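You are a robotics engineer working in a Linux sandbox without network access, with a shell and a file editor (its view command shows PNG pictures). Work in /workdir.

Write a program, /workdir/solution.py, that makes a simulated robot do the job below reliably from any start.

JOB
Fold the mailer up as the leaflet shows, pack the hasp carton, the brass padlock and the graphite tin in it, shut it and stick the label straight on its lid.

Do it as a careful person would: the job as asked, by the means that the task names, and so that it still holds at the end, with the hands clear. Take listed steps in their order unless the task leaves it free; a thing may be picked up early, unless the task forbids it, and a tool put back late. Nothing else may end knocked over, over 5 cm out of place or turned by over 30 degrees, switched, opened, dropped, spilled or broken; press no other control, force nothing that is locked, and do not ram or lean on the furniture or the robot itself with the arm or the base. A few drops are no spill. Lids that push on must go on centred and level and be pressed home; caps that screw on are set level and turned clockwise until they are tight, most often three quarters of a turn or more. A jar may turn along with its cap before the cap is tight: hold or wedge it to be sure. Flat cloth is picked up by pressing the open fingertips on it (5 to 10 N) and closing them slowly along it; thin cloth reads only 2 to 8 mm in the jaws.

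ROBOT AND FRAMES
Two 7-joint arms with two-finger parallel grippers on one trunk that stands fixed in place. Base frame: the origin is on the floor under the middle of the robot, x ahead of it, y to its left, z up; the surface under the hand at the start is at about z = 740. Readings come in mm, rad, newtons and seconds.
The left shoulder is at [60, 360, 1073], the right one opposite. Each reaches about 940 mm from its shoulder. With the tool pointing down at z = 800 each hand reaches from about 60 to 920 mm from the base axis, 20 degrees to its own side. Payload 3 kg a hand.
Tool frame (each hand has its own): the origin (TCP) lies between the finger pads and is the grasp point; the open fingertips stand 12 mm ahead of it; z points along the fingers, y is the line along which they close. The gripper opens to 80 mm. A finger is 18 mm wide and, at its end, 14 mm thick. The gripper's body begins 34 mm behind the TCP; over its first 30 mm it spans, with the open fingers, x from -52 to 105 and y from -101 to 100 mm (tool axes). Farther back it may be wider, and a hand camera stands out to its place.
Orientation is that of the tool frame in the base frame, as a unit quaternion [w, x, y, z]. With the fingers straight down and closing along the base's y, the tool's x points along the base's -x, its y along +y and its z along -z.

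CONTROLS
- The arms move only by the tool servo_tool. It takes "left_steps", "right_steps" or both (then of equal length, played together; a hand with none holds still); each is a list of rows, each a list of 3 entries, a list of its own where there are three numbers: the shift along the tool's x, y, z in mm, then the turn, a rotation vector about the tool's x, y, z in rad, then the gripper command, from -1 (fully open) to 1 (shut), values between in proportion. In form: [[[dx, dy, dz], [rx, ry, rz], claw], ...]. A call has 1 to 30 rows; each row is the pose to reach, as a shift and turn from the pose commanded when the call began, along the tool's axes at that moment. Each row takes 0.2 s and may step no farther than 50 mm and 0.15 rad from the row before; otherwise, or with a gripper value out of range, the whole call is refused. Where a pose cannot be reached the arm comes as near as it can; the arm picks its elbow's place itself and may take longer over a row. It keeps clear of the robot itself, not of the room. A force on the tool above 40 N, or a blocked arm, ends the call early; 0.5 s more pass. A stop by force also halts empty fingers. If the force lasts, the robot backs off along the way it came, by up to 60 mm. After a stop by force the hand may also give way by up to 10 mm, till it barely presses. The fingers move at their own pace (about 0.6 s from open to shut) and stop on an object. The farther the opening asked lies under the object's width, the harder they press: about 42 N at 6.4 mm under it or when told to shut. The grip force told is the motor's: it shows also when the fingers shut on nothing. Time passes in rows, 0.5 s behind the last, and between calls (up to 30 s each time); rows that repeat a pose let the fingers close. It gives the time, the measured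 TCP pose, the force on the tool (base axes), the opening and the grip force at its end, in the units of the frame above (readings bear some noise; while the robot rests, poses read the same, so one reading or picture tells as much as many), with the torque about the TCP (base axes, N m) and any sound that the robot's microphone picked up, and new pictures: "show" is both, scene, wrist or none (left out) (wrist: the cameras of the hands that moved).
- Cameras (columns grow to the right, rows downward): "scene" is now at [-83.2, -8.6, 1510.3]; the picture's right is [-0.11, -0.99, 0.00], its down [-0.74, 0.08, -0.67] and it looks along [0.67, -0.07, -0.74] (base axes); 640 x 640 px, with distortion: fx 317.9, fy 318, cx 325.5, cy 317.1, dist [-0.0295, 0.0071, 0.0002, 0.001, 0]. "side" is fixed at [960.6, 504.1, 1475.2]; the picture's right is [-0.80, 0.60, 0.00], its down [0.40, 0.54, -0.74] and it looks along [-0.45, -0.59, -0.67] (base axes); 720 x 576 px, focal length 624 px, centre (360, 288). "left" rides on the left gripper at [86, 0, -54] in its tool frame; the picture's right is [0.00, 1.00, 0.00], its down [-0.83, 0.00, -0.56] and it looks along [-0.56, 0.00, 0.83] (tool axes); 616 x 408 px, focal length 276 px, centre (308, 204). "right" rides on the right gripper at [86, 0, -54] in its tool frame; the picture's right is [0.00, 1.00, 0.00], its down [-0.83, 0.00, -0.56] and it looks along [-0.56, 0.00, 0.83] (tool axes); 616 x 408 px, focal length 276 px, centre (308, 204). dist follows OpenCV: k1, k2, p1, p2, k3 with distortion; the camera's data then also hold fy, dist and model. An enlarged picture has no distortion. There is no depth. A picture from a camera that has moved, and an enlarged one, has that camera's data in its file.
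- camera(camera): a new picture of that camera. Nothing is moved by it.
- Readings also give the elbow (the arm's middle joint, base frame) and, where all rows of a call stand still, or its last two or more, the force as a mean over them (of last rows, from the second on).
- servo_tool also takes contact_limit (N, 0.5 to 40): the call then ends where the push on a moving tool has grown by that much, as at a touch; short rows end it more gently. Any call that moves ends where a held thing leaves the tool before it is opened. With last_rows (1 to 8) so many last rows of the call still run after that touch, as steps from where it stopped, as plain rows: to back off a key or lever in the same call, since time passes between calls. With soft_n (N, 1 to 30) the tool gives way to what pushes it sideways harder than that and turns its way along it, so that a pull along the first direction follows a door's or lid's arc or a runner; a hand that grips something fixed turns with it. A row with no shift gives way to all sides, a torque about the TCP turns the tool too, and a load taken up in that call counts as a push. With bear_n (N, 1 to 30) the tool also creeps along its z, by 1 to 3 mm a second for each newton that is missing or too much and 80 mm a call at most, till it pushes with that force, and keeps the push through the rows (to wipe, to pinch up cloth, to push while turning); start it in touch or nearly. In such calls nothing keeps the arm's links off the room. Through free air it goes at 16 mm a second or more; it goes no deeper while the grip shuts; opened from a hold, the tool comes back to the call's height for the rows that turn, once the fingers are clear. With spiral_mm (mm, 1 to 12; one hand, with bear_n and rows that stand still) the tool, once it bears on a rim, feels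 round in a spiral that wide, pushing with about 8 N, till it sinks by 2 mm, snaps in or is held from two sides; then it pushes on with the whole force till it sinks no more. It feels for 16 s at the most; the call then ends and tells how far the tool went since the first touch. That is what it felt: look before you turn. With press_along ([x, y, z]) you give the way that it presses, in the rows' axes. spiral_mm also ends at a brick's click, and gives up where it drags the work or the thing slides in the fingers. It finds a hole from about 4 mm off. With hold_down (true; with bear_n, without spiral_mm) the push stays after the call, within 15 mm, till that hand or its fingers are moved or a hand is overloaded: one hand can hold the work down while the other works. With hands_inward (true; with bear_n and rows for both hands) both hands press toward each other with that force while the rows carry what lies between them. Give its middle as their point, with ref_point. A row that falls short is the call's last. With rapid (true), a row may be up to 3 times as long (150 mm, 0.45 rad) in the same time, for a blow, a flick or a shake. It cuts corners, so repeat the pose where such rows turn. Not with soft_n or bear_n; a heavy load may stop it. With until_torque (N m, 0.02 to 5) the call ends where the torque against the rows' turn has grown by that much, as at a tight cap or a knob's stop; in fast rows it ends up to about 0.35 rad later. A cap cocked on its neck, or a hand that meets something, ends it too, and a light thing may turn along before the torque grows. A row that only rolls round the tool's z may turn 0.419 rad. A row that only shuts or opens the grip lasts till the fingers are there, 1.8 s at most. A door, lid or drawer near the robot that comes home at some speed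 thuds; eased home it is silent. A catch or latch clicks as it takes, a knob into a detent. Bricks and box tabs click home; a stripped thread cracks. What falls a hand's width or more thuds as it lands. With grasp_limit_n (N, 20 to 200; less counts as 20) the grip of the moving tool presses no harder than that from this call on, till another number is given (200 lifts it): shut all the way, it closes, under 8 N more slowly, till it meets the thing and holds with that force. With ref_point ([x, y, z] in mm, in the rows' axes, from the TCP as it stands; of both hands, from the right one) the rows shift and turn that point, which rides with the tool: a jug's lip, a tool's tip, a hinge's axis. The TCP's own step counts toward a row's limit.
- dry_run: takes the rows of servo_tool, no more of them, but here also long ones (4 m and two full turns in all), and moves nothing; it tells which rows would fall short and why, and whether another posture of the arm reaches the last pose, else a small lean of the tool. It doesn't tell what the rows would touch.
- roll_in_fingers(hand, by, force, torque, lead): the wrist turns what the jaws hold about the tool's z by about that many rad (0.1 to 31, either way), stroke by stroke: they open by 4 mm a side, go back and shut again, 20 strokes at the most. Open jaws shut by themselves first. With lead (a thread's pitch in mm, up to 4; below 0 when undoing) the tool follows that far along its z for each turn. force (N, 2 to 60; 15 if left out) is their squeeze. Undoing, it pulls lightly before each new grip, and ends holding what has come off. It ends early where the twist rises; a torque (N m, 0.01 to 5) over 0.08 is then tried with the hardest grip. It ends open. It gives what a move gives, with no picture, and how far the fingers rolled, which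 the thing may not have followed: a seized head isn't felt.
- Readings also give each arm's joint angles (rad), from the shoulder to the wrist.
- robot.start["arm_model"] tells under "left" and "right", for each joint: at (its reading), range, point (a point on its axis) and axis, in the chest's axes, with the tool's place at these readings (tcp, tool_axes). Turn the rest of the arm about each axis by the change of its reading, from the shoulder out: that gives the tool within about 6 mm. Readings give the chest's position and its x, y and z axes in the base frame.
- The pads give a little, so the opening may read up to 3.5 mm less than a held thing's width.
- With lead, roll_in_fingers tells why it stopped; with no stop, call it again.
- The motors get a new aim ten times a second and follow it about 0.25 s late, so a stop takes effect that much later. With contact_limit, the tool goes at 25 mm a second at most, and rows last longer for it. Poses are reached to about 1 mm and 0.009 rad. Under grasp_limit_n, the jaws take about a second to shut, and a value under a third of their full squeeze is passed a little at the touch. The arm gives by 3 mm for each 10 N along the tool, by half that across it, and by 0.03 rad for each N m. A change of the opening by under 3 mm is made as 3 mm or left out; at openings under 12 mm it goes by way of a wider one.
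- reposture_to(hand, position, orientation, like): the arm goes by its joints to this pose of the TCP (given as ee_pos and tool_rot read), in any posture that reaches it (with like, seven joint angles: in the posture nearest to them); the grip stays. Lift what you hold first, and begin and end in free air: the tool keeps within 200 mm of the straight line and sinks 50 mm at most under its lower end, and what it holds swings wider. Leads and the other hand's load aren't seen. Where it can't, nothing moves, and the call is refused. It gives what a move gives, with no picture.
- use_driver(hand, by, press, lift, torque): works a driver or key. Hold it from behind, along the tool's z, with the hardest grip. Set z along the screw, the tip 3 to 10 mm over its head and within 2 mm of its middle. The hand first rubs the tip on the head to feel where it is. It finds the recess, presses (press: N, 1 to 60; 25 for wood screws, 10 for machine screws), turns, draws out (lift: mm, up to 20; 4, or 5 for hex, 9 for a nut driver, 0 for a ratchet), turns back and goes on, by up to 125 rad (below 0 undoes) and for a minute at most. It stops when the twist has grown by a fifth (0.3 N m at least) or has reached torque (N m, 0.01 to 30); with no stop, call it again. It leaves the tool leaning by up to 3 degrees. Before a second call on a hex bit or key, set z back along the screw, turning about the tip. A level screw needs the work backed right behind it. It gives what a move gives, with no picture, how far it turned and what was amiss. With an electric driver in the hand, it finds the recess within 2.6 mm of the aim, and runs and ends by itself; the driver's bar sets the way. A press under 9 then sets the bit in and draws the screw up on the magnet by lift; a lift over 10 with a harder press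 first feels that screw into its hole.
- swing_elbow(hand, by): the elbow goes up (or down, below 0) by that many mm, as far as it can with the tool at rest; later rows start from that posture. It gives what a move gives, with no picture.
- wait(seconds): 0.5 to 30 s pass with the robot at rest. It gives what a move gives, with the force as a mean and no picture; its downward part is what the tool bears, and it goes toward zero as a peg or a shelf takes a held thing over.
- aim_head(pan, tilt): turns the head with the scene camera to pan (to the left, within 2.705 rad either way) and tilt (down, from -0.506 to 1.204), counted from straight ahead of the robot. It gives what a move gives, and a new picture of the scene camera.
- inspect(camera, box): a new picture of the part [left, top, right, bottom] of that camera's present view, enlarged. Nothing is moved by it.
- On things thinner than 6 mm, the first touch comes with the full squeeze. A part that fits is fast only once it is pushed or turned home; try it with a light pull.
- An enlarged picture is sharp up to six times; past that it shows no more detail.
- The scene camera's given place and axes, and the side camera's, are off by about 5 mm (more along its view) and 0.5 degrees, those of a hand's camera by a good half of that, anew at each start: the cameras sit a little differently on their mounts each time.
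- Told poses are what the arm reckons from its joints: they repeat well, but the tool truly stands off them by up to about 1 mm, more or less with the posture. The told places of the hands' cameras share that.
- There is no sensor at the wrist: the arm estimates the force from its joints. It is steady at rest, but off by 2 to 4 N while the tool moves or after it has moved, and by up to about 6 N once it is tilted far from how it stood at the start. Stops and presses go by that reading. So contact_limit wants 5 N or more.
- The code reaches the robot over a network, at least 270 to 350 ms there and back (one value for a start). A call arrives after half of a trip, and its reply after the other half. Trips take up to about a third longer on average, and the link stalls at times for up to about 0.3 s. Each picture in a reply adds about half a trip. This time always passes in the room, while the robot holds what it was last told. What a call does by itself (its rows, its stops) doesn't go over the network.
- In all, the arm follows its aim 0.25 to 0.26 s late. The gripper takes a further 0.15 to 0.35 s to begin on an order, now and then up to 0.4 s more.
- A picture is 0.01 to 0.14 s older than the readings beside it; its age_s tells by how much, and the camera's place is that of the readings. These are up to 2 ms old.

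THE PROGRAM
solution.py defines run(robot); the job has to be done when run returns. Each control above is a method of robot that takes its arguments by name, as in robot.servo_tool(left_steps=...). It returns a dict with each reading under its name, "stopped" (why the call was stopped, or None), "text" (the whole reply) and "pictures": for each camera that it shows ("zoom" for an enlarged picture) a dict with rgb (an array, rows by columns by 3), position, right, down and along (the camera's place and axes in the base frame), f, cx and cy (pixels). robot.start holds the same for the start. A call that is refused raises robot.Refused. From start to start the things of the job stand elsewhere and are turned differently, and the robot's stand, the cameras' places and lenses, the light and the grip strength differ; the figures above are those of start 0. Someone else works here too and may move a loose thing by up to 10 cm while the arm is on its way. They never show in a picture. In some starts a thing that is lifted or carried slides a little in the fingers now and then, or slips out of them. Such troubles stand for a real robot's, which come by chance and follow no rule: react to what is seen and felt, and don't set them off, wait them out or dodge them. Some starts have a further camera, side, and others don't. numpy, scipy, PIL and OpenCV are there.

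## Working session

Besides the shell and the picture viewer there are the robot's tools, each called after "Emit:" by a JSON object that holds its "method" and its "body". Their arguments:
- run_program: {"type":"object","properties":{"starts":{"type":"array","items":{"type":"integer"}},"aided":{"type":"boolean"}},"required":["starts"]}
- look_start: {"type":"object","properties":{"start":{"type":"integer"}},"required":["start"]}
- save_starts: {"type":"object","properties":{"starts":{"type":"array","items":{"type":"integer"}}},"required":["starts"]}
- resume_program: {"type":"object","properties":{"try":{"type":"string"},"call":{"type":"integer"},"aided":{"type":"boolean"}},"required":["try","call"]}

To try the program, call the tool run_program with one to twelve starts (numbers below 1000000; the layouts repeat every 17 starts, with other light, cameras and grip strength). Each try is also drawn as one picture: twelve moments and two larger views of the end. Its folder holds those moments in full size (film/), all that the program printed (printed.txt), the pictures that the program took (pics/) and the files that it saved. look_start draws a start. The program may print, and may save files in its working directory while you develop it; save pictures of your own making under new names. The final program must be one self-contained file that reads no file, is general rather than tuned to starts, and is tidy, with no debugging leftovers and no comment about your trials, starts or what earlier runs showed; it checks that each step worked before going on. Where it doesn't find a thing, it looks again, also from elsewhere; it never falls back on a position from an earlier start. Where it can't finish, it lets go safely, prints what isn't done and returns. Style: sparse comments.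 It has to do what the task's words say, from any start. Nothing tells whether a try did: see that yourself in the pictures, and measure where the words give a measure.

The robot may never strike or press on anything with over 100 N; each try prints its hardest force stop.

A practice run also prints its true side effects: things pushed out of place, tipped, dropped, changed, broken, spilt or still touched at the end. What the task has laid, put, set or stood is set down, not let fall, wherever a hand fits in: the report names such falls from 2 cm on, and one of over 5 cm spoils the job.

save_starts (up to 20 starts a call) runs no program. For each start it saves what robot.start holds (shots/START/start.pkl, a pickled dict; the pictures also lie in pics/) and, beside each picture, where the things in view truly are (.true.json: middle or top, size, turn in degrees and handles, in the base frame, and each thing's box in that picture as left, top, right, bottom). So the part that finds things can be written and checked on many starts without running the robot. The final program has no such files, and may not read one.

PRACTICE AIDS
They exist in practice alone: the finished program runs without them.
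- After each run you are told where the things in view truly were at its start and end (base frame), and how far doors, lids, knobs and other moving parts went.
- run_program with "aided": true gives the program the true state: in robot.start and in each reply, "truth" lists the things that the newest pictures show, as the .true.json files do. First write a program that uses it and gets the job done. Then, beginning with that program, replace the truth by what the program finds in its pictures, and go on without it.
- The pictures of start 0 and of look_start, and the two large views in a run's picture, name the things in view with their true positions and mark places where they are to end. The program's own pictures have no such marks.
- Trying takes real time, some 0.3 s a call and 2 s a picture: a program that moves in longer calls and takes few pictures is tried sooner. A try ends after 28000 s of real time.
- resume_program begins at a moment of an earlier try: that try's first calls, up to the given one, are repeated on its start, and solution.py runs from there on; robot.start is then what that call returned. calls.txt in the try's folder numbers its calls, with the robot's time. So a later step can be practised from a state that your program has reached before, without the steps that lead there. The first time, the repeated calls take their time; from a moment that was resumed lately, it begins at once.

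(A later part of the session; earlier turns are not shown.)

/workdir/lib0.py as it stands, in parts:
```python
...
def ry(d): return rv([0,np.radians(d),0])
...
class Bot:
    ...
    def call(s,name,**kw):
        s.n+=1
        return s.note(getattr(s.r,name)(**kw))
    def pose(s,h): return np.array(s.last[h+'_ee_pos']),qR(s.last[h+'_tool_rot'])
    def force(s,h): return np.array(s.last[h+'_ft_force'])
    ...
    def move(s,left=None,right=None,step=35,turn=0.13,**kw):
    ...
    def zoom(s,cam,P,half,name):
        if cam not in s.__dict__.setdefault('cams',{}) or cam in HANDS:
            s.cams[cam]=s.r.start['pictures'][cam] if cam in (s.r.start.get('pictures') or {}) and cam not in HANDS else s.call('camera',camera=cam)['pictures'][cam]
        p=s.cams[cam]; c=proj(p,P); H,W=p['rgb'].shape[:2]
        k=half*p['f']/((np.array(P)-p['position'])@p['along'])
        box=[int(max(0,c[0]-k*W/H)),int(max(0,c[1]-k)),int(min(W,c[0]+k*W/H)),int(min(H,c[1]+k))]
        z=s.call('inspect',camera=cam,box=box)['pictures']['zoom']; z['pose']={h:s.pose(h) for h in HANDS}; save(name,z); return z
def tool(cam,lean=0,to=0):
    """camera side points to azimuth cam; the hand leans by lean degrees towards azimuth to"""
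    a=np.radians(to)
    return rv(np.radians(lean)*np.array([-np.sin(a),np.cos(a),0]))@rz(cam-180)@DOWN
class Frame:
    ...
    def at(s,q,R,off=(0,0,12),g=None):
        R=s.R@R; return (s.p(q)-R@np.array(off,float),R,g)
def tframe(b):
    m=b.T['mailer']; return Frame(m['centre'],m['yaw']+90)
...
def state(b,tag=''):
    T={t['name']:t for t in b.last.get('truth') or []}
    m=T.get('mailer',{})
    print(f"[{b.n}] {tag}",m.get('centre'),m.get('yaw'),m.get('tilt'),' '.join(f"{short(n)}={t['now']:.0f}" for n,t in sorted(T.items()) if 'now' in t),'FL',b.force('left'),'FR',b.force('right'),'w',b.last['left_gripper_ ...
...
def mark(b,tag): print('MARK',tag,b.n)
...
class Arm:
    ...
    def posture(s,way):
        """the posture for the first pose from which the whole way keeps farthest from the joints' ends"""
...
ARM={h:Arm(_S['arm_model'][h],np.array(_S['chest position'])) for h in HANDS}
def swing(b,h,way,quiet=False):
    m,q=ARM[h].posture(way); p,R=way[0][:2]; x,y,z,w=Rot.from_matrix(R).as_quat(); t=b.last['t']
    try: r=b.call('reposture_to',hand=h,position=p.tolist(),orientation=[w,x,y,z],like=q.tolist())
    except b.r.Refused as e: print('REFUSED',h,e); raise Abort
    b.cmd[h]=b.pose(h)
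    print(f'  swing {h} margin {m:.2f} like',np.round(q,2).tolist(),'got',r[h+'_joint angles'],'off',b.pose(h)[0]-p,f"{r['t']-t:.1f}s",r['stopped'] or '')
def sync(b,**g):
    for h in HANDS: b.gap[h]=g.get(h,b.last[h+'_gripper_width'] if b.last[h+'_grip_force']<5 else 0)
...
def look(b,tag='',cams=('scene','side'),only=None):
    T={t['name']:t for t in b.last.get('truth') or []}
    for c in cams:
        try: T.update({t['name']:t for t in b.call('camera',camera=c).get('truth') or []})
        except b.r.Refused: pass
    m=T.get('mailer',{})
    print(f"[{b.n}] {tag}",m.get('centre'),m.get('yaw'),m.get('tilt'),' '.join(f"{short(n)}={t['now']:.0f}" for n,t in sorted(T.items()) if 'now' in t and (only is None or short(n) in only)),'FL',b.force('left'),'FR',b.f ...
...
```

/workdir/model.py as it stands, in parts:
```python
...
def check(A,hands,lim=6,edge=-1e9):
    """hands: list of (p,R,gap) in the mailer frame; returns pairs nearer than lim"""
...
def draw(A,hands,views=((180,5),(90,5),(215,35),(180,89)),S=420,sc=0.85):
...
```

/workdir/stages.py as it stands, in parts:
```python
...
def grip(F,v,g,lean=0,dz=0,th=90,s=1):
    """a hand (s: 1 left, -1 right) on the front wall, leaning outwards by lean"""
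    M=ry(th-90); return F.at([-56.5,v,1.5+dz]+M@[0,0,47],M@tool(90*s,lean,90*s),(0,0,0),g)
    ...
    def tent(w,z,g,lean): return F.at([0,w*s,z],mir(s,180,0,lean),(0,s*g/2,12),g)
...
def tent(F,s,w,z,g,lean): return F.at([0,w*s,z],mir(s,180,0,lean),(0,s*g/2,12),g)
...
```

View /workdir/tmp/a.png

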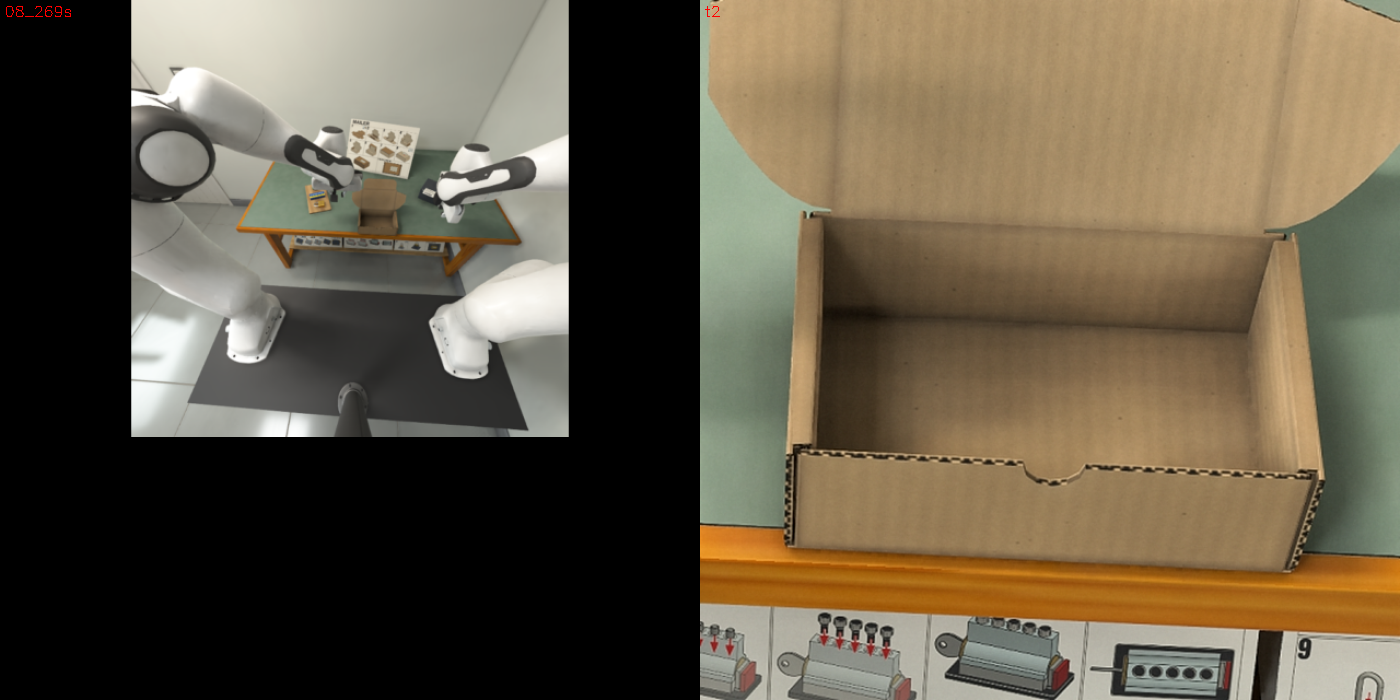

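```bash
cd /workdir
cat > shut.py <<'E'
from stages import *
HL=np.array([56.5,0,59.4]); Y=np.array([0,1.,0])
def ev(a): a=np.radians(a); return np.array([-np.cos(a),0,np.sin(a)])
def lidpt(eps,s,out=0): return HL+s*ev(eps)+out*ev(eps+90)
def flappt(eps,psi,t,out=0): return lidpt(eps,109.4)+t*ev(eps-psi)+out*ev(eps-psi+90)
def flap(F,s,eps,psi,g=0,back=0,gam=20,v=42):
    R=ry(eps-psi-90)@tool(90*s,gam,90*s)
    return F.at(flappt(eps,psi,40)+s*v*Y,R,(0,0,back),g)
def sweep(F,s,phi,eps,out=0,lean=70,g=60):
    a=np.radians(phi); r=np.interp(phi,[0,90,160],[36,44,40]); k=np.clip((phi-80)/20,0,1); r-=13.3*k*np.clip((150-phi)/50,0,1)
    q=lidpt(eps,74,-r*np.sin(a)+(1.5+out)*np.cos(a))+s*Y*(82+r*np.cos(a)+(1.5+out)*np.sin(a))
    R=ry(eps-92)@tool(-90*s,lean,90*s); j=np.sign(R[0,1])
    return F.at(q,R,(6,j*(g/2+13.3*k),12),g)
def vee(F,eps,psi,lean=None,g=80,t=30,gap=0):
    """left hand: front finger on the flap, back finger on the lid"""
    a=flappt(eps,psi,t,1.5+gap)
    if lean is None:
        h=(a-lidpt(eps,0,1.5))@ev(eps+90); lean=eps+np.degrees(np.arcsin(h/g))
    R=ry(lean)@tool(90); j=-np.sign(R[0,1]); k=np.clip((eps-psi-lean)/15+.5,0,1)
    return F.at(a,R,(0,j*(g/2+13.3*k),12),g)
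E
cat > tmp/c1.py <<'E'
import sys; sys.path.insert(0,'/workdir')
from shut import *; import model
F=Frame([0,0],0); F.c=np.zeros(3)
base=dict(FW=90,BW=90,**{s+n:90 for s in 'LR' for n in('FE','BE','OW','WT','IW')}); ims=[]
def ck(t,eps,psi,lw,rw,hs,d=0):
    A={**base,'L':90-eps,'TF':psi,'LLW':lw,'RLW':rw}; print(t,model.check(A,hs,4))
    if d: ims.append(model.draw(A,hs,S=340,sc=0.7))
for e,p in((109,0),(125,40),(140,70),(150,100),(123,52)): ck(f'flap{e},{p}',e,p,0,0,[flap(F,1,e,p,3),grip(F,-72,3,s=-1)],e==150)
for phi in(0,30,60,80,90,100,120,150,160): ck(f'sweep{phi}',123,52,phi,0,[sweep(F,1,phi,123),flap(F,-1,123,52,3)],phi==150)
for e in(123,100,80,60): ck(f'push{e}',e,56,88,88,[vee(F,e,56,22)],e==100)
for e,p in((45,56),(41,68),(38,80),(36,95),(34,108),(28,108),(21,106)):
    w=vee(F,e,p); print(w[0],np.degrees(np.arcsin(w[1][0,2])).round()); ck(f'vee{e},{p}',e,p,88,88,[w],e==28)
cv2.imwrite('tmp/a.png',np.vstack(ims))
for c in([500,-85],[363,-85],[430,-200],[430,40],[530,-200],[530,40]):
    G=Frame(c,0); o=[]
    for h,w in(('left',[flap(G,1,e,p) for e,p in((109,0),(140,70),(150,100),(123,52))]),('right',[flap(G,-1,123,52)]),('left',[sweep(G,1,p,123) for p in(0,90,150)]),('right',[sweep(G,-1,p,123) for p in(0,90,150)]),('left',[vee(G,123,56,22),vee(G,45,56),vee(G,35,80),vee(G,22,105)])):
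        m,q=ARM[h].posture(w); o.append(f'{m:.2f}({q[4]:.1f},{q[6]:.1f})')
    print(c,*o)
E
python3 tmp/c1.py
```

```text
flap109,0 h0.tip+-TF:-0 h1.tip+-FW:-0 h1.tip--FW:-0 h0.tip--TF:0 h1.strut2--RIW:3 h1.strut2--RWT:3 h1.strut--RIW:4 h1.strut--RWT:4 h0.strut+-TF:4 h1.strut+-FW:4 h1.strut--FW:4 HH body-link7:78
flap125,40 h0.tip+-TF:-0 h0.tip--TF:-0 h1.tip+-FW:-0 h1.tip--FW:-0 h1.strut2--RIW:3 h1.strut2--RWT:3 h1.strut--RIW:4 h1.strut--RWT:4 h1.strut+-FW:4 h0.strut+-TF:4 h0.strut--TF:4 h1.strut--FW:4 HH body-link7:66
flap140,70 h0.tip+-TF:-0 h1.tip+-FW:-0 h1.tip--FW:-0 h0.tip--TF:0 h1.strut2--RIW:3 h1.strut2--RWT:3 h1.strut--RIW:4 h1.strut--RWT:4 h0.strut+-TF:4 h1.strut+-FW:4 h1.strut--FW:4 HH body2-link7:68
flap150,100 h0.tip+-TF:-0 h1.tip+-FW:-0 h1.tip--FW:-0 h0.tip--TF:0 h1.strut2--RIW:3 h1.strut2--RWT:3 h1.strut--RIW:4 h1.strut--RWT:4 h0.strut+-TF:4 h1.strut+-FW:4 h1.strut--FW:4 HH dark-body2:63
flap123,52 h0.tip+-TF:-0 h0.tip--TF:-0 h1.tip+-FW:-0 h1.tip--FW:-0 h1.strut2--RIW:3 h1.strut2--RWT:3 h1.strut--RIW:4 h1.strut--RWT:4 h1.strut+-FW:4 h0.strut+-TF:4 h1.strut--FW:4 HH body-link7:62
sweep0 h0.tip--LLW:-0 h1.tip--TF:-0 h1.tip+-TF:-0 h1.strut--TF:4 h1.strut+-TF:4 HH cam-dark:149
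sweep30 h0.tip--LLW:-0 h1.tip--TF:-0 h1.tip+-TF:-0 h1.strut--TF:4 h1.strut+-TF:4 HH cam-dark:146
sweep60 h0.tip--LLW:-0 h1.tip--TF:-0 h1.tip+-TF:-0 h1.strut--TF:4 h1.strut+-TF:4 HH cam-dark:134
sweep80 h0.tip--LLW:-0 h1.tip--TF:-0 h1.tip+-TF:-0 h1.strut--TF:4 h1.strut+-TF:4 HH cam-dark:121
sweep90 h0.tip--LLW:-1 h1.tip--TF:-0 h1.tip+-TF:-0 h1.strut--TF:4 h1.strut+-TF:4 HH cam-dark:113
sweep100 h0.tip--LLW:-0 h1.tip--TF:-0 h1.tip+-TF:-0 h1.strut--TF:4 h1.strut+-TF:4 HH cam-dark:108
sweep120 h0.tip--LLW:-0 h1.tip--TF:-0 h1.tip+-TF:-0 h1.strut--TF:4 h1.strut+-TF:4 HH cam-dark:96
sweep150 h0.tip--LLW:-0 h1.tip--TF:-0 h1.tip+-TF:-0 h0.strut2--LLW:2 h0.body-L:2 h0.body-LLW:3 h0.strut--LLW:3 h1.strut--TF:4 h1.strut+-TF:4 HH cam-dark:77
sweep160 h0.strut2--LLW:-2 h0.body-L:-0 h1.tip--TF:-0 h1.tip+-TF:-0 h0.tip--LLW:0 h0.strut--LLW:0 h0.body-LLW:0 h0.strut2--L:2 h1.strut--TF:4 h1.strut+-TF:4 HH cam-dark:75
push123 h0.tip--TF:-0
push100 h0.tip--TF:-0
push80 h0.tip--TF:-0
push60 h0.tip--TF:-0
[ -9.4   0.  125.5] -26.0
vee45,56 h0.tip--TF:-0 h0.tip+-L:0
[-11.8   0.  116.5] -20.0
vee41,68 h0.tip--TF:0 h0.tip+-L:0
[-11.3   0.  108.8] -15.0
vee38,80 h0.tip--TF:-0 h0.tip+-L:0
[ -7.1   0.  101.6] -13.0
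vee36,95 h0.tip--TF:0 h0.tip+-L:0
[-2.3  0.  95.9] -12.0
vee34,108 h0.tip--TF:-0 h0.tip+-L:0
[-5.8  0.  89.5] -6.0
vee28,108 h0.tip--TF:-0 h0.tip+-L:0
[-10.1   0.   82. ] 2.0
vee21,106 h0.tip--TF:-0 h0.tip+-L:0
[500, -85] 0.25(-0.0,-0.9) 0.68(0.1,-1.4) 0.90(1.3,1.2) 0.82(1.1,1.1) 0.34(0.1,-1.0)
[363, -85] 0.11(0.3,-1.0) 0.37(1.1,-2.0) 0.52(1.5,1.0) 0.40(1.2,0.9) 0.75(0.0,-0.8)
[430, -200] 0.66(-0.5,-0.5) 0.45(1.0,-2.3) 0.90(1.5,1.1) 0.65(1.0,1.0) 0.24(0.0,-0.8)
[430, 40] -0.01(0.4,-1.3) 0.65(-0.0,-1.0) 0.60(1.2,1.0) 0.65(1.4,1.0) 0.58(0.0,-1.0)
[530, -200] 0.51(-0.0,-0.8) 0.70(0.3,-1.8) 0.78(1.3,1.3) 0.93(1.0,1.1) -0.95(-0.0,-0.8)
[530, 40] 0.18(0.1,-1.2) 0.79(-0.1,-1.0) 0.89(1.1,1.2) 0.87(1.2,1.2) 0.77(0.0,-1.1)
```

View /workdir/tmp/a.png

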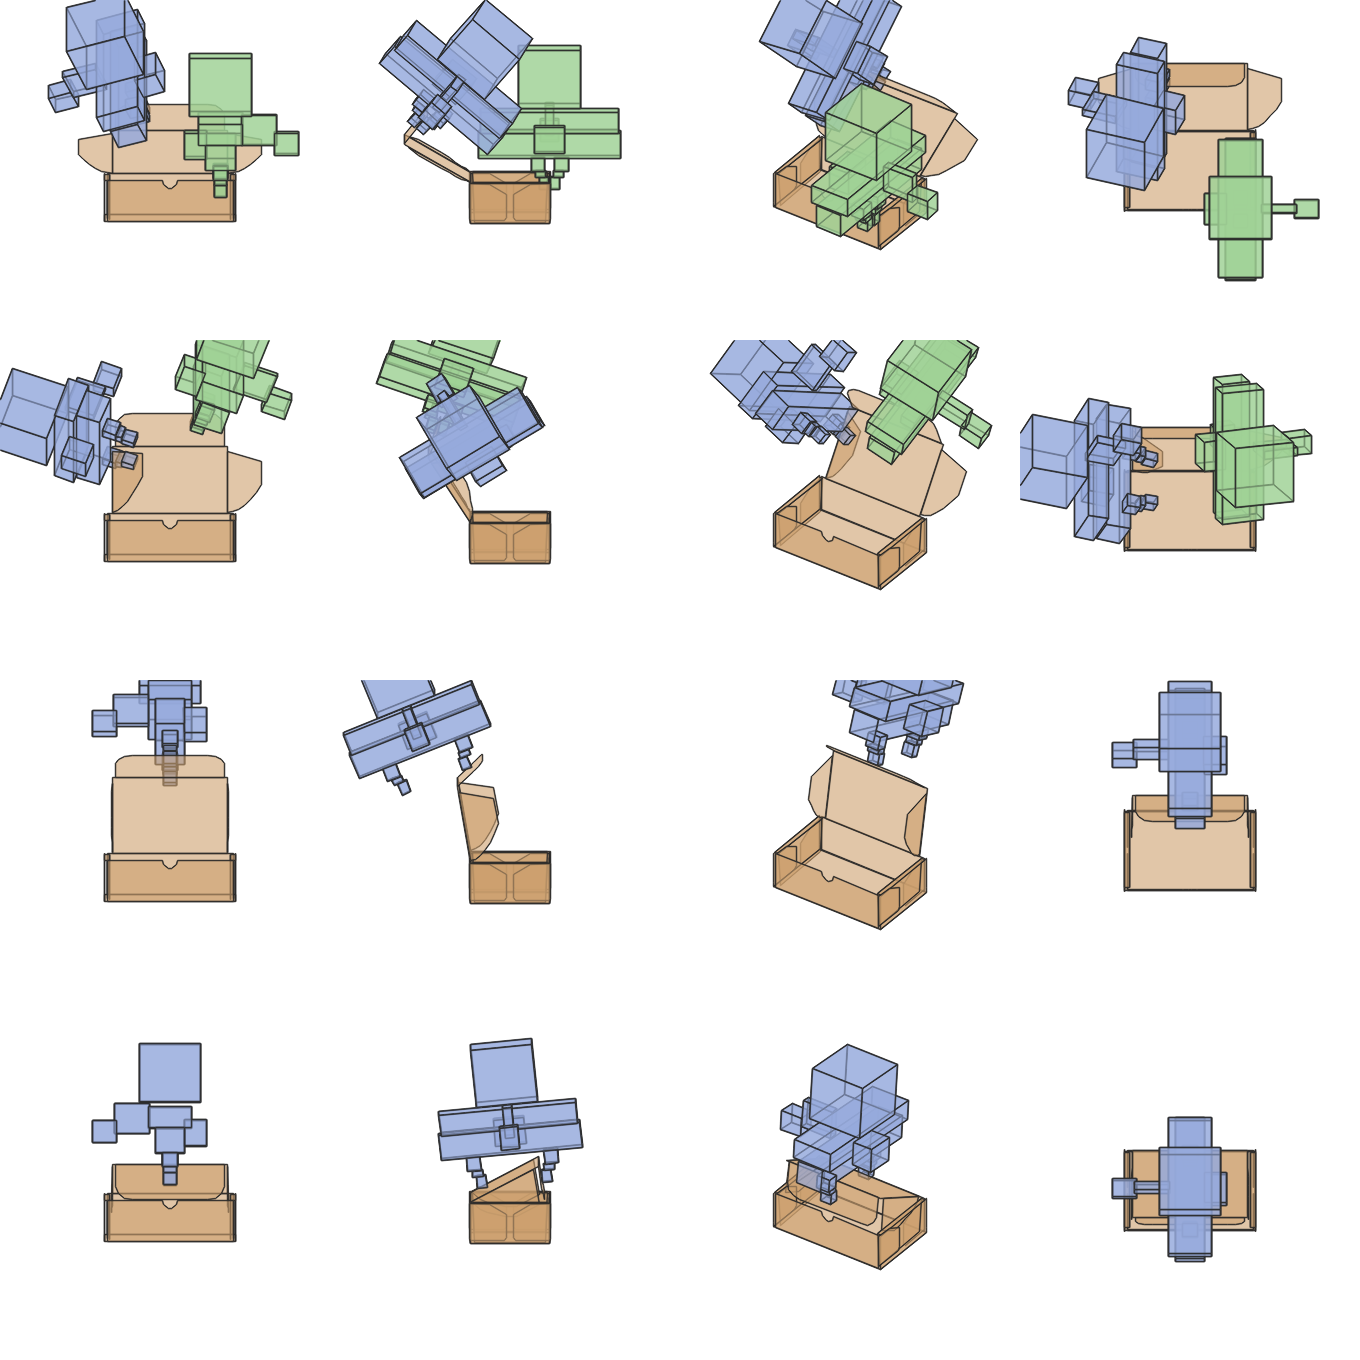

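```bash
cd /workdir && cat >> shut.py <<'E'
def path(keys,n):
    k=np.array(keys,float); return [a+(c-a)*t/n for a,c in zip(k,k[1:]) for t in range(1,n+1)]
K4='L TF LLW RLW'.split()
def crease(b,F):
    e=90-b.T['mailer lid']['now']
    ks=path([(e,0),(150,100)],12)
    b.move(left=[F.at([-20,160,300],tool(90))])
    swing(b,'left',[flap(F,1,e,0,50,80)]+[flap(F,1,*k) for k in ks[3::4]])
    b.move(left=[flap(F,1,e,0,50,20),flap(F,1,e,0,50)]); b.move(left=[flap(F,1,e,0,0)]); state(b,'flap held')
    b.move(left=[flap(F,1,*k) for k in ks]); look(b,'peak',('side',),K4)
    b.move(left=[flap(F,1,*k) for k in path([(150,100),(124,53)],6)]); state(b,'back')
    b.move(left=[flap(F,1,124,53,40)]*2); b.move(left=[flap(F,1,124,53,40,60)]); look(b,'let go',('side',),K4)
def pack(b,F):
    for name,w,u,v,roll in(('hasp carton',36,2,-47,14),('brass padlock',40,-10,45,-14),('graphite tin',44,10,-3,0)):
        t=b.T[name]; c=np.array(t['centre']); ax=t['yaw']+(90 if 'carton' in name else 0)
        if 'tin' in name: ax=b.T['order board']['yaw']+90
        R=tool((ax+90)%180); top=c+[0,0,10.5]; via=F.at([-10,250,130],tool(135))
        b.move(left=[via[:2]+(w+16,),(top+[0,0,90],R),(top+[0,0,25],R)])
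        b.move(left=[(top,R)],step=15); b.move(left=[(top,R,0)],grasp_limit_n=20 if 'carton' in name else 40); print(name,b.last['left_gripper_width'],b.last['left_grip_force'])
        put=lambda dz,g:F.at([u,v,18.5+dz+(3 if roll==0 else 0)],rx(-roll)@tool(180),(0,0,10.5),g)
        b.move(left=[(top+[0,0,90],R)]); b.call('wait',seconds=0.5); print('weight',b.force('left'))
        b.move(left=[via,put(90,0),put(20,0),put(8,0),put(0,0)]); state(b,'put'); print(b.last['left_gripper_width'])
        b.move(left=[put(0,w+4)]*2); b.move(left=[put(90,w+4)]); state(b,'left it'); print(F.inv(b.T[name]['centre']),b.T[name]['yaw'],b.T[name]['tilt'])
        F=tframe(b)
    b.move(left=[via],grasp_limit_n=200)
def wings(b,s,peak=152):
    h,o=('left','right') if s>0 else ('right','left'); look(b,'wing',('scene',),K4)
    F=tframe(b); e=90-b.T['mailer lid']['now']; p=b.T['mailer tuck flap']['now']
    swing(b,h,[sweep(F,s,0,e,25)[:1]+sweep(F,s,0,e)[1:]][:0]+[(sweep(F,s,0,e,25)[0]+F.R@[0,70*s,40],sweep(F,s,0,e)[1])]+[sweep(F,s,k,e) for k in(0,90,150)])
    swing(b,o,[flap(F,-s,e,p,50,80),flap(F,-s,e,p)])
    b.move(**{o:[flap(F,-s,e,p,50,20),flap(F,-s,e,p,50)],h:[sweep(F,s,0,e,12)]}); b.move(**{o:[flap(F,-s,e,p,0)]}); state(b,'flap held')
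    for ks in((0,15,30,45),(60,75,90,105),(120,130,140,peak)): b.move(**{h:[sweep(F,s,k,e) for k in ks]}); look(b,f'sweep{ks[-1]}',('side',),K4)
    b.call('wait',seconds=3)
    w=sweep(F,s,90,e,12); b.move(**{h:[sweep(F,s,k,e) for k in(135,120,105,90)]+[w,(w[0]+F.R@[0,80*s,60],w[1])]})
    b.move(**{o:[flap(F,-s,e,p,40)]*2}); w=flap(F,-s,e,p,40,70); b.move(**{o:[w,(w[0]+F.R@[0,-100*s,0],w[1])]}); look(b,'done',('side',),K4)
def shut(b):
    look(b,'shut',('scene',),K4); F=tframe(b); e=90-b.T['mailer lid']['now']; p=b.T['mailer tuck flap']['now']+4
    w=vee(F,e,p,22,gap=15); up=(w[0]+[0,0,60],w[1],80); ks=((45,p),(41,68),(38,80),(36,95),(34,108),(28,108),(21,106))
    swing(b,'left',[up]+[vee(F,*k) for k in ks[::3]]); b.move(left=[up,w])
    for es in((e,110,100,90),(80,70),(60,52)): b.move(left=[vee(F,k,p,22) for k in es],step=12); look(b,f'push{es[-1]}',('side',),K4)
    for k in ks: b.move(left=[vee(F,*k)],step=5); look(b,f'vee{k}',('side',),K4); b.zoom('side',F.p([0,0,60]),130,f'v{k[0]}')
    for u,z in((-24,74),(-26,68),(-27,64),(-27,60)):
        b.move(left=[F.at([u,0,z],tool(90),g=80)],step=4); look(b,f'home{z}',('side',),K4)
    b.call('wait',seconds=5); b.move(left=[F.at([-27,0,75],tool(90)),F.at([-27,100,200],tool(90))]); look(b,'shut',('side',),K4); b.zoom('scene',F.p([0,0,50]),130,'shut')
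E
cat > solution.py <<'E'
import sys; sys.path.insert(0,'/workdir')
from shut import *
@dev
def run(b):
    sync(b); look(b,'start'); F=tframe(b); print([n for n in b.T])
    b.move(left=[tent(F,1,95.5,22,13,0)]*3); b.move(left=[tent(F,1,95.5,8,13,0)],step=3,contact_limit=14); state(b,'palm'); print(F.inv(b.pose('left')[0]))
    b.move(left=[tent(F,1,96,22,13,0),tent(F,1,100,26,24,0),tent(F,1,100,26,24,0)]); b.move(left=[tent(F,1,105,90,30,0)]); state(b,'open')
    crease(b,F); mark(b,'creased')
    b.move(right=[grip(F,-72,30,s=-1)]*2); b.move(right=[grip(F,-72,30,0,50,s=-1),grip(F,-300,30,0,200,s=-1)],left=[F.at([-10,250,250],tool(90))]); look(b,'tray')
    pack(b,tframe(b)); mark(b,'packed'); b.zoom('scene',F.p([0,0,30]),130,'t3')
    b.move(left=[F.at([-10,250,280],tool(90))])
    wings(b,1); wings(b,-1); mark(b,'wings'); b.move(right=[F.at([0,-300,300],tool(-90))])
    shut(b)
E
grep -o '"name": "mailer tuck[^"]*"' -h shots/0/pics/*.true.json | sort -u
```

```text
"name": "mailer tuck flap"
```

Emit:
{"method": "resume_program", "body": {"try": "046_start16", "call": 110, "aided": true}}

```text
start 16: the program crashed; ended at 272 s after 6 calls; force stops 0; side effects: lo box front is still touched; picture: runs/047_start16/film.png
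truly, at the start (base frame, mm): mailer middle [541.0, -78.0, 741.0], turned -81.0 degrees; hasp carton middle [680.0, 253.0, 757.0], turned -69.0 degrees; mailer inside top [545.0, -78.0, 743.0], turned -81.0 degrees; brass padlock middle [613.0, 232.0, 757.0], turned 12.0 degrees; graphite tin middle [749.0, 275.0, 757.0], turned -72.0 degrees; label middle [675.0, -374.0, 816.0], turned -122.0 degrees; mailer right back ear middle [641.0, -179.0, 741.0], turned to 0.0 degrees (shut 90.0, open 0.0); mailer right lid wing middle [725.0, -155.0, 741.0], turned to 0.0 degrees (shut 90.0, open 0.0); mailer right wall top middle [564.0, -231.0, 741.0], turned to 0.0 degrees (shut 90.0, open 0.0); mailer right outer wall middle [559.0, -199.0, 741.0], turned to -0.0 degrees (shut 90.0, open 0.0); mailer right inner wall middle [569.0, -263.0, 741.0], turned to 0.0 degrees (shut 90.0, open 0.0); mailer back wall middle [625.0, -65.0, 741.0], turned to -0.0 degrees (shut 90.0, open 0.0); label feeder middle [725.0, -405.0, 777.0], turned -122.0 degrees; order board middle [680.0, 253.0, 744.0], turned -72.0 degrees; mailer lid middle [708.0, -53.0, 741.0], turned to -0.0 degrees (shut 90.0, open 0.0); mailer right front ear middle [475.0, -204.0, 741.0], turned to -0.0 degrees (shut 90.0, open 0.0)
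truly, at the end (base frame, mm): mailer middle [498.0, -84.0, 742.0], turned -90.0 degrees; hasp carton middle [680.0, 253.0, 757.0], turned -69.0 degrees; mailer inside top [502.0, -84.0, 743.0], turned -90.0 degrees; brass padlock middle [613.0, 232.0, 757.0], turned 12.0 degrees; graphite tin middle [749.0, 275.0, 757.0], turned -72.0 degrees; label middle [675.0, -374.0, 816.0], turned -122.0 degrees; mailer left wall top middle [498.0, 6.0, 800.0], turned to 86.1 degrees (shut 90.0, open 0.0); mailer right wall top middle [498.0, -175.0, 800.0], turned to 88.9 degrees (shut 90.0, open 0.0); mailer right outer wall middle [498.0, -178.0, 771.0], turned to 89.5 degrees (shut 90.0, open 0.0); mailer left inner wall middle [498.0, 2.0, 772.0], turned to 93.2 degrees (shut 90.0, open 0.0); mailer left outer wall middle [498.0, 9.0, 771.0], turned to 89.5 degrees (shut 90.0, open 0.0); mailer front wall middle [442.0, -84.0, 770.0], turned to 90.4 degrees (shut 90.0, open 0.0); mailer left front ear middle [467.0, 6.0, 769.0], turned to 89.5 degrees (shut 90.0, open 0.0); mailer left lid wing middle [575.0, 19.0, 852.0], turned to -0.5 degrees (shut 90.0, open 0.0); mailer left back ear middle [530.0, 6.0, 770.0], turned to 89.5 degrees (shut 90.0, open 0.0); mailer lid middle [574.0, -85.0, 851.0], turned to -18.9 degrees (shut 90.0, open 0.0)
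truly, parts that move: mailer right back ear turns from 90 (shut) to 0 (open) degrees: 0 at the start, -1.1 to 141 on the way, 89.5 at the end; mailer right lid wing turns from 90 (shut) to 0 (open) degrees: 0 at the start, 0 to 0.3 on the way, 0.3 at the end; mailer right wall top turns from 90 (shut) to 0 (open) degrees: 0 at the start, 0 to 99.4 on the way, 88.9 at the end; mailer right outer wall turns from 90 (shut) to 0 (open) degrees: -0 at the start, -0.2 to 90.4 on the way, 89.5 at the end; mailer right inner wall turns from 90 (shut) to 0 (open) degrees: 0 at the start, 0 to 109.4 on the way, 90.4 at the end; mailer back wall turns from 90 (shut) to 0 (open) degrees: -0 at the start, -0.3 to 139.1 on the way, 89.2 at the end; mailer lid turns from 90 (shut) to 0 (open) degrees: -0 at the start, -38.4 to -0 on the way, -18.9 at the end; mailer right front ear turns from 90 (shut) to 0 (open) degrees: -0 at the start, -3.6 to 147.4 on the way, 89.5 at the end
Traceback (most recent call last):
  File "/workdir/lib0.py", line 126, in run
    try: f(b)
         ~^^^
  File "solution.py", line 8, in run
    crease(b,F); mark(b,'creased')
    ~~~~~~^^^^^
  File "/workdir/shut.py", line 25, in crease
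    e=90-b.T['mailer lid']['now']
         ~~~^^^^^^^^^^^^^^
KeyError: 'mailer lid'
```

```bash
cd /workdir; ./lg | cut -c1-200 | tail -80
```

```text
[2] start [498, -85, 742] -90 0 BW=89 FW=90 LBE=90 LFE=90 LIW=99 LOW=90 LWT=80 RBE=90 RFE=90 RIW=90 ROW=90 RWT=89 FL [ 2.3 0.8 -0.9] FR [ 0.5 -0.4 0.3] w 24.4 2.6
['mailer', 'hasp carton', 'mailer inside', 'brass padlock', 'graphite tin', 'label', 'mailer left inner wall', 'mailer left outer wall', 'mailer left wall top', 'mailer left front ear', 'mailer left b
 stopped: stopped in row 5 (left hand): the force on the tool changed by as much as was asked; the commanded pose now li
[4] palm [498, -85, 742] -90 0 BW=89 FW=90 LBE=90 LIW=93 LOW=90 LWT=86 RBE=90 RIW=90 ROW=90 RWT=89 FL [0.2 0.6 0.7] FR [-0.1 -0.1 -0.4] w 13.5 2.6 t269
[ 0.9 88.4 27.5]
[6] open [498, -84, 742] -90 0 FW=90 LBE=90 LIW=93 LOW=90 LWT=86 RBE=90 RIW=90 ROW=90 RWT=89 FL [ 1. 1.1 -0.3] FR [-0.8 -0.5 -0.8] w 30.4 2.6 t272
total calls: 116 272.1 s servo_tool
```

```bash
cd /workdir && python3 - <<'E'
s=open('shut.py').read()
s=s.replace("b.T['mailer lid']['now']","now(b,'lid',-19)").replace("b.T['mailer tuck flap']['now']","now(b,'tuck flap',52)")
s=s.replace("def path(","def now(b,n,d): return b.T.get('mailer '+n,{'now':d})['now']\ndef path(")
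open('shut.py','w').write(s)
E
sed -i 's/; print(\[n for n in b.T\])//' solution.py
```

```text
(no output)
```

Emit:
{"method": "resume_program", "body": {"try": "046_start16", "call": 110, "aided": true}}

```text
start 16: the program ran to its end; ended at 415 s after 81 calls; force stops 0; side effects: lo hasp was dropped, not set down; hasp carton was let fall 6 cm into its place; picture: runs/048_start16/film.png
truly, at the start (base frame, mm): mailer middle [541.0, -78.0, 741.0], turned -81.0 degrees; hasp carton middle [680.0, 253.0, 757.0], turned -69.0 degrees; mailer inside top [545.0, -78.0, 743.0], turned -81.0 degrees; brass padlock middle [613.0, 232.0, 757.0], turned 12.0 degrees; graphite tin middle [749.0, 275.0, 757.0], turned -72.0 degrees; label middle [675.0, -374.0, 816.0], turned -122.0 degrees; mailer right back ear middle [641.0, -179.0, 741.0], turned to 0.0 degrees (shut 90.0, open 0.0); mailer right lid wing middle [725.0, -155.0, 741.0], turned to 0.0 degrees (shut 90.0, open 0.0); mailer right wall top middle [564.0, -231.0, 741.0], turned to 0.0 degrees (shut 90.0, open 0.0); mailer right outer wall middle [559.0, -199.0, 741.0], turned to -0.0 degrees (shut 90.0, open 0.0); mailer right inner wall middle [569.0, -263.0, 741.0], turned to 0.0 degrees (shut 90.0, open 0.0); mailer back wall middle [625.0, -65.0, 741.0], turned to -0.0 degrees (shut 90.0, open 0.0); label feeder middle [725.0, -405.0, 777.0], turned -122.0 degrees; order board middle [680.0, 253.0, 744.0], turned -72.0 degrees; mailer lid middle [708.0, -53.0, 741.0], turned to -0.0 degrees (shut 90.0, open 0.0); mailer right front ear middle [475.0, -204.0, 741.0], turned to -0.0 degrees (shut 90.0, open 0.0)
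truly, at the end (base frame, mm): mailer middle [500.0, -86.0, 741.0], turned -90.0 degrees; hasp carton middle [682.0, 253.0, 757.0], turned -70.0 degrees; mailer inside top [504.0, -86.0, 743.0], turned -90.0 degrees; brass padlock middle [613.0, 235.0, 757.0], turned 12.0 degrees; graphite tin middle [511.0, -88.0, 751.0], turned 0.0 degrees; label middle [675.0, -374.0, 816.0], turned -122.0 degrees; mailer left lid wing middle [562.0, -3.0, 859.0], turned to 88.2 degrees (shut 90.0, open 0.0); mailer tuck flap middle [595.0, -86.0, 921.0], turned to 49.3 degrees (shut 90.0, open 0.0); mailer right lid wing middle [562.0, -168.0, 859.0], turned to 89.1 degrees (shut 90.0, open 0.0); mailer left wall top middle [499.0, 4.0, 800.0], turned to 86.1 degrees (shut 90.0, open 0.0); mailer lid middle [581.0, -86.0, 849.0], turned to -26.8 degrees (shut 90.0, open 0.0); mailer left outer wall middle [499.0, 8.0, 771.0], turned to 89.5 degrees (shut 90.0, open 0.0); mailer right wall top middle [500.0, -176.0, 800.0], turned to 88.9 degrees (shut 90.0, open 0.0); mailer left inner wall middle [499.0, 0.0, 771.0], turned to 93.2 degrees (shut 90.0, open 0.0); mailer left front ear middle [468.0, 4.0, 769.0], turned to 89.5 degrees (shut 90.0, open 0.0); mailer right outer wall middle [500.0, -180.0, 771.0], turned to 89.5 degrees (shut 90.0, open 0.0)
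truly, parts that move: mailer right back ear turns from 90 (shut) to 0 (open) degrees: 0 at the start, 0 to 0 on the way, 0 at the end; mailer right lid wing turns from 90 (shut) to 0 (open) degrees: 0 at the start, 0 to 154.9 on the way, 89.1 at the end; mailer right wall top turns from 90 (shut) to 0 (open) degrees: 0 at the start, 0 to 88.9 on the way, 88.9 at the end; mailer right outer wall turns from 90 (shut) to 0 (open) degrees: -0 at the start, -0 to 89.5 on the way, 89.5 at the end; mailer right inner wall turns from 90 (shut) to 0 (open) degrees: 0 at the start, 0 to 90.4 on the way, 90.4 at the end; mailer back wall turns from 90 (shut) to 0 (open) degrees: -0 at the start, -0 to 90.3 on the way, 90.2 at the end; mailer lid turns from 90 (shut) to 0 (open) degrees: -0 at the start, -56.3 to -0 on the way, -26.8 at the end; mailer right front ear turns from 90 (shut) to 0 (open) degrees: -0 at the start, -0 to 89.5 on the way, 89.5 at the end
```

```bash
cd /workdir; ./lg | sed -E 's/ (BW|FW|[LR](BE|FE|IW|OW|WT))=[0-9]+//g' | cut -c1-200 | tail -80
```

```text
[2] start [498, -85, 742] -90 0 L=-19 FL [ 2.3 0.8 -0.9] FR [ 0.5 -0.4 0.3] w 24.4 2.6
 stopped: stopped in row 5 (left hand): the force on the tool changed by as much as was asked; the commanded pose now li
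[4] palm [498, -85, 742] -90 0 L=-19 FL [0.2 0.6 0.7] FR [-0.1 -0.1 -0.4] w 13.5 2.6 t269
[ 0.9 88.4 27.5]
[6] open [498, -84, 742] -90 0 L=-19 FL [ 1. 1.1 -0.3] FR [-0.8 -0.5 -0.8] w 30.4 2.6 t272
 swing left margin 0.26 like [0.08, 0.58, 0.5, 1.5, 0.21, 1.23, -1.07] got [0.099, 0.581, 0.475, 1.489, 0.225, 1.237, -1.077] off [ 0.2 -0.4 0.7] 2.3s 
[10] flap held [498, -85, 742] -90 0 L=-18 FL [ 1.4 -0.6 1.1] FR [-0.3 0. -1.4] w 2.6 2.6 t281
[12] peak [497, -84, 742] -90 0 L=-56 TF=99 FL [1.9 1.5 4.1] FR [-2.8 1.6 1. ] w 2.6 2.6
[13] back [498, -85, 742] -90 0 L=-34 TF=53 FL [0.9 0.9 1.2] FR [-1.3 -0.5 -0.6] w 2.6 2.6 t287
[16] let go [498, -84, 742] -90 0 L=-28 TF=50 FL [0.3 0.6 0.3] FR [-1. 0.9 -0.3] w 39.9 2.6
MARK creased 16
[20] tray [498, -85, 741] -90 0 L=-28 TF=50 FL [1.6 0.5 0.8] FR [-0.1 0.5 -0.1] w 39.9 29.7
hasp carton 35.3 20.8
 stopped: stopped in row 3 (left hand): the held thing left the tool; the commanded pose is now the measured one
weight [ 1.1 0.4 -0.1]
[26] put [498, -85, 741] -90 0 L=-28 FL [ 0.2 -1.1 -0.4] FR [-1.2 0.1 -1.4] w 0 29.7 t311
0
[28] left it [498, -85, 741] -90 0 L=-28 TF=50 FL [ 0.5 0.8 -0.8] FR [-0.7 -1.7 0.6] w 39.9 29.7 t314
[184. 338. 17.] -70 0
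brass padlock 39.6 43
 stopped: stopped in row 3 (left hand): the held thing left the tool; the commanded pose is now the measured one
weight [ 0.4 0.4 -0.2]
[34] put [498, -85, 741] -90 0 L=-28 FL [ 0.3 -0.8 1. ] FR [-0.5 -0.2 -1.4] w 0 29.7 t328
0
[36] left it [498, -85, 741] -90 0 L=-28 TF=50 FL [-1.2 -0.1 -1.1] FR [-1.4 -0.6 -0.6] w 43.6 29.7 t331
[115. 320. 17.] 12 0
graphite tin 42.6 42.9
weight [ 1.5 0.4 -1.2]
[42] put [498, -85, 741] -90 0 L=-28 FL [ 0.8 -0.1 0.3] FR [-0.6 0.3 0.6] w 42.6 29.7 t346
42.6
[44] left it [498, -85, 741] -90 0 L=-28 TF=50 FL [ 0.2 0.9 -0.8] FR [-0.4 -1.1 0.3] w 48.5 29.7 t349
[251. 360. 17.] -72 0
MARK packed 45
[49] wing [498, -85, 741] -90 0 TF=50 FL [ 1.4 -0.2 -0.8] FR [-1. 0.5 -0.6] w 48.5 29.7
 swing left margin 0.86 like [-0.2, 0.53, 0.36, 2.06, 1.25, 1.19, 1.11] got [-0.183, 0.524, 0.339, 2.063, 1.257, 1.194, 1.11] off [-0.1 0.5 -0.1] 4.7s 
 swing right margin 0.52 like [1.39, -0.11, -0.98, 2.52, 0.41, 0.21, -1.64] got [1.344, -0.106, -0.935, 2.513, 0.431, 0.22, -1.651] off [ 0.1 -0. 0.2] 3.2s 
[53] flap held [498, -85, 742] -90 0 L=-27 TF=50 FL [ 2.7 -0.3 1.8] FR [ 0.4 -0.3 0.9] w 60.4 2.6 t366
[55] sweep45 [488, -86, 747] -89 3 LLW=37 L=-28 TF=52 FL [ 6.7 1.3 -1.2] FR [-2.4 -0.8 0.4] w 60.7 2.6
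[57] sweep105 [497, -87, 742] -89 0 LLW=104 L=-28 TF=50 FL [3.9 1.9 3.4] FR [-1.5 -1.5 0.7] w 60.4 2.6
[59] sweep152 [498, -85, 742] -90 0 LLW=153 L=-27 TF=50 FL [2.7 0.9 0.8] FR [ 1.5 -2. 0.5] w 60.4 2.6
[64] done [499, -86, 741] -90 0 LLW=88 L=-27 TF=50 FL [ 3. -0.5 1. ] FR [0.2 2.3 0.3] w 60.4 39.9
[65] wing [499, -86, 741] -90 0 LLW=88 L=-27 TF=50 FL [ 3. -0.5 1. ] FR [0.2 2.3 0.3] w 60.4 39.9
 swing right margin 0.76 like [-0.39, 0.53, 0.19, 2.02, 1.03, 1.44, 1.06] got [-0.368, 0.525, 0.176, 2.018, 1.037, 1.452, 1.061] off [-0.4 -0.4 0.7] 5.9s 
 swing left margin 0.68 like [0.26, 0.17, 0.38, 2.26, 0.01, 0.21, -1.03] got [0.257, 0.173, 0.386, 2.255, -0.009, 0.209, -1.014] off [-0.1 -0.6 -0.1] 4.0s 
[69] flap held [500, -86, 741] -90 0 LLW=88 L=-27 TF=49 FL [ 0.5 1.3 -0.4] FR [0.9 0.8 0.3] w 2.6 59.7 t395
[71] sweep45 [488, -85, 748] -91 3 LLW=88 L=-28 RLW=38 TF=53 FL [-2.1 2.6 1. ] FR [ 3.4 -1.9 -0.9] w 2.6 60.1
[73] sweep105 [498, -84, 742] -90 0 LLW=88 L=-28 RLW=104 TF=50 FL [ 0.2 2.6 -0.1] FR [ 1.8 -3.2 -1.2] w 2.6 59.7
[75] sweep152 [499, -85, 742] -90 0 LLW=88 L=-27 RLW=154 TF=50 FL [ 1. 3.1 -1.9] FR [ 1.1 -1.7 1.3] w 2.6 59.7
[80] done [500, -86, 741] -90 0 LLW=88 L=-27 RLW=89 TF=49 FL [ 1.5 -0.3 0.9] FR [ 1.4 -0.9 -0.7] w 39.9 59.7
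MARK wings 80
 SHORT right row 11 (row 11: joint 7 at its end (1 is at the shoulder); short by 8 mm and 0.157 rad)
[81] ABORT [500, -86, 741] -90 0 LLW=88 L=-27 RLW=89 TF=49 FL [1. 0.9 1. ] FR [ 1.2 0. -0.8] w 39.9 59.7 t414
total calls: 191 414.4 s servo_tool
```

```bash
cd /workdir && ls runs/048_start16/film runs/048_start16/pics | head -70; cat runs/048_start16/printed.txt | head; ./mont 3 520 runs/046_start16/gock.png runs/046_start16/gton.png runs/046_start16/gtin.png t3.png film/10*.png film/11*.png
```

```text
runs/048_start16/film:
00_263s.png
01_265s.png
02_279s.png
03_295s.png
04_311s.png
05_328s.png
06_346s.png
07_352s.png
08_355s.png
09_383s.png
10_405s.png
11_415s.png

runs/048_start16/pics:
145_scene.json
145_scene.png
146_side.json
146_side.png
157_side.json
157_side.png
161_side.json
161_side.png
165_scene.json
165_scene.png
166_side.json
166_side.png
195_scene.json
195_scene.png
196_zoom.json
196_zoom.png
198_scene.json
198_scene.png
204_side.json
204_side.png
206_side.json
206_side.png
208_side.json
208_side.png
214_side.json
214_side.png
215_scene.json
215_scene.png
221_side.json
221_side.png
223_side.json
223_side.png
225_side.json
225_side.png
231_side.json
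231_side.png
```

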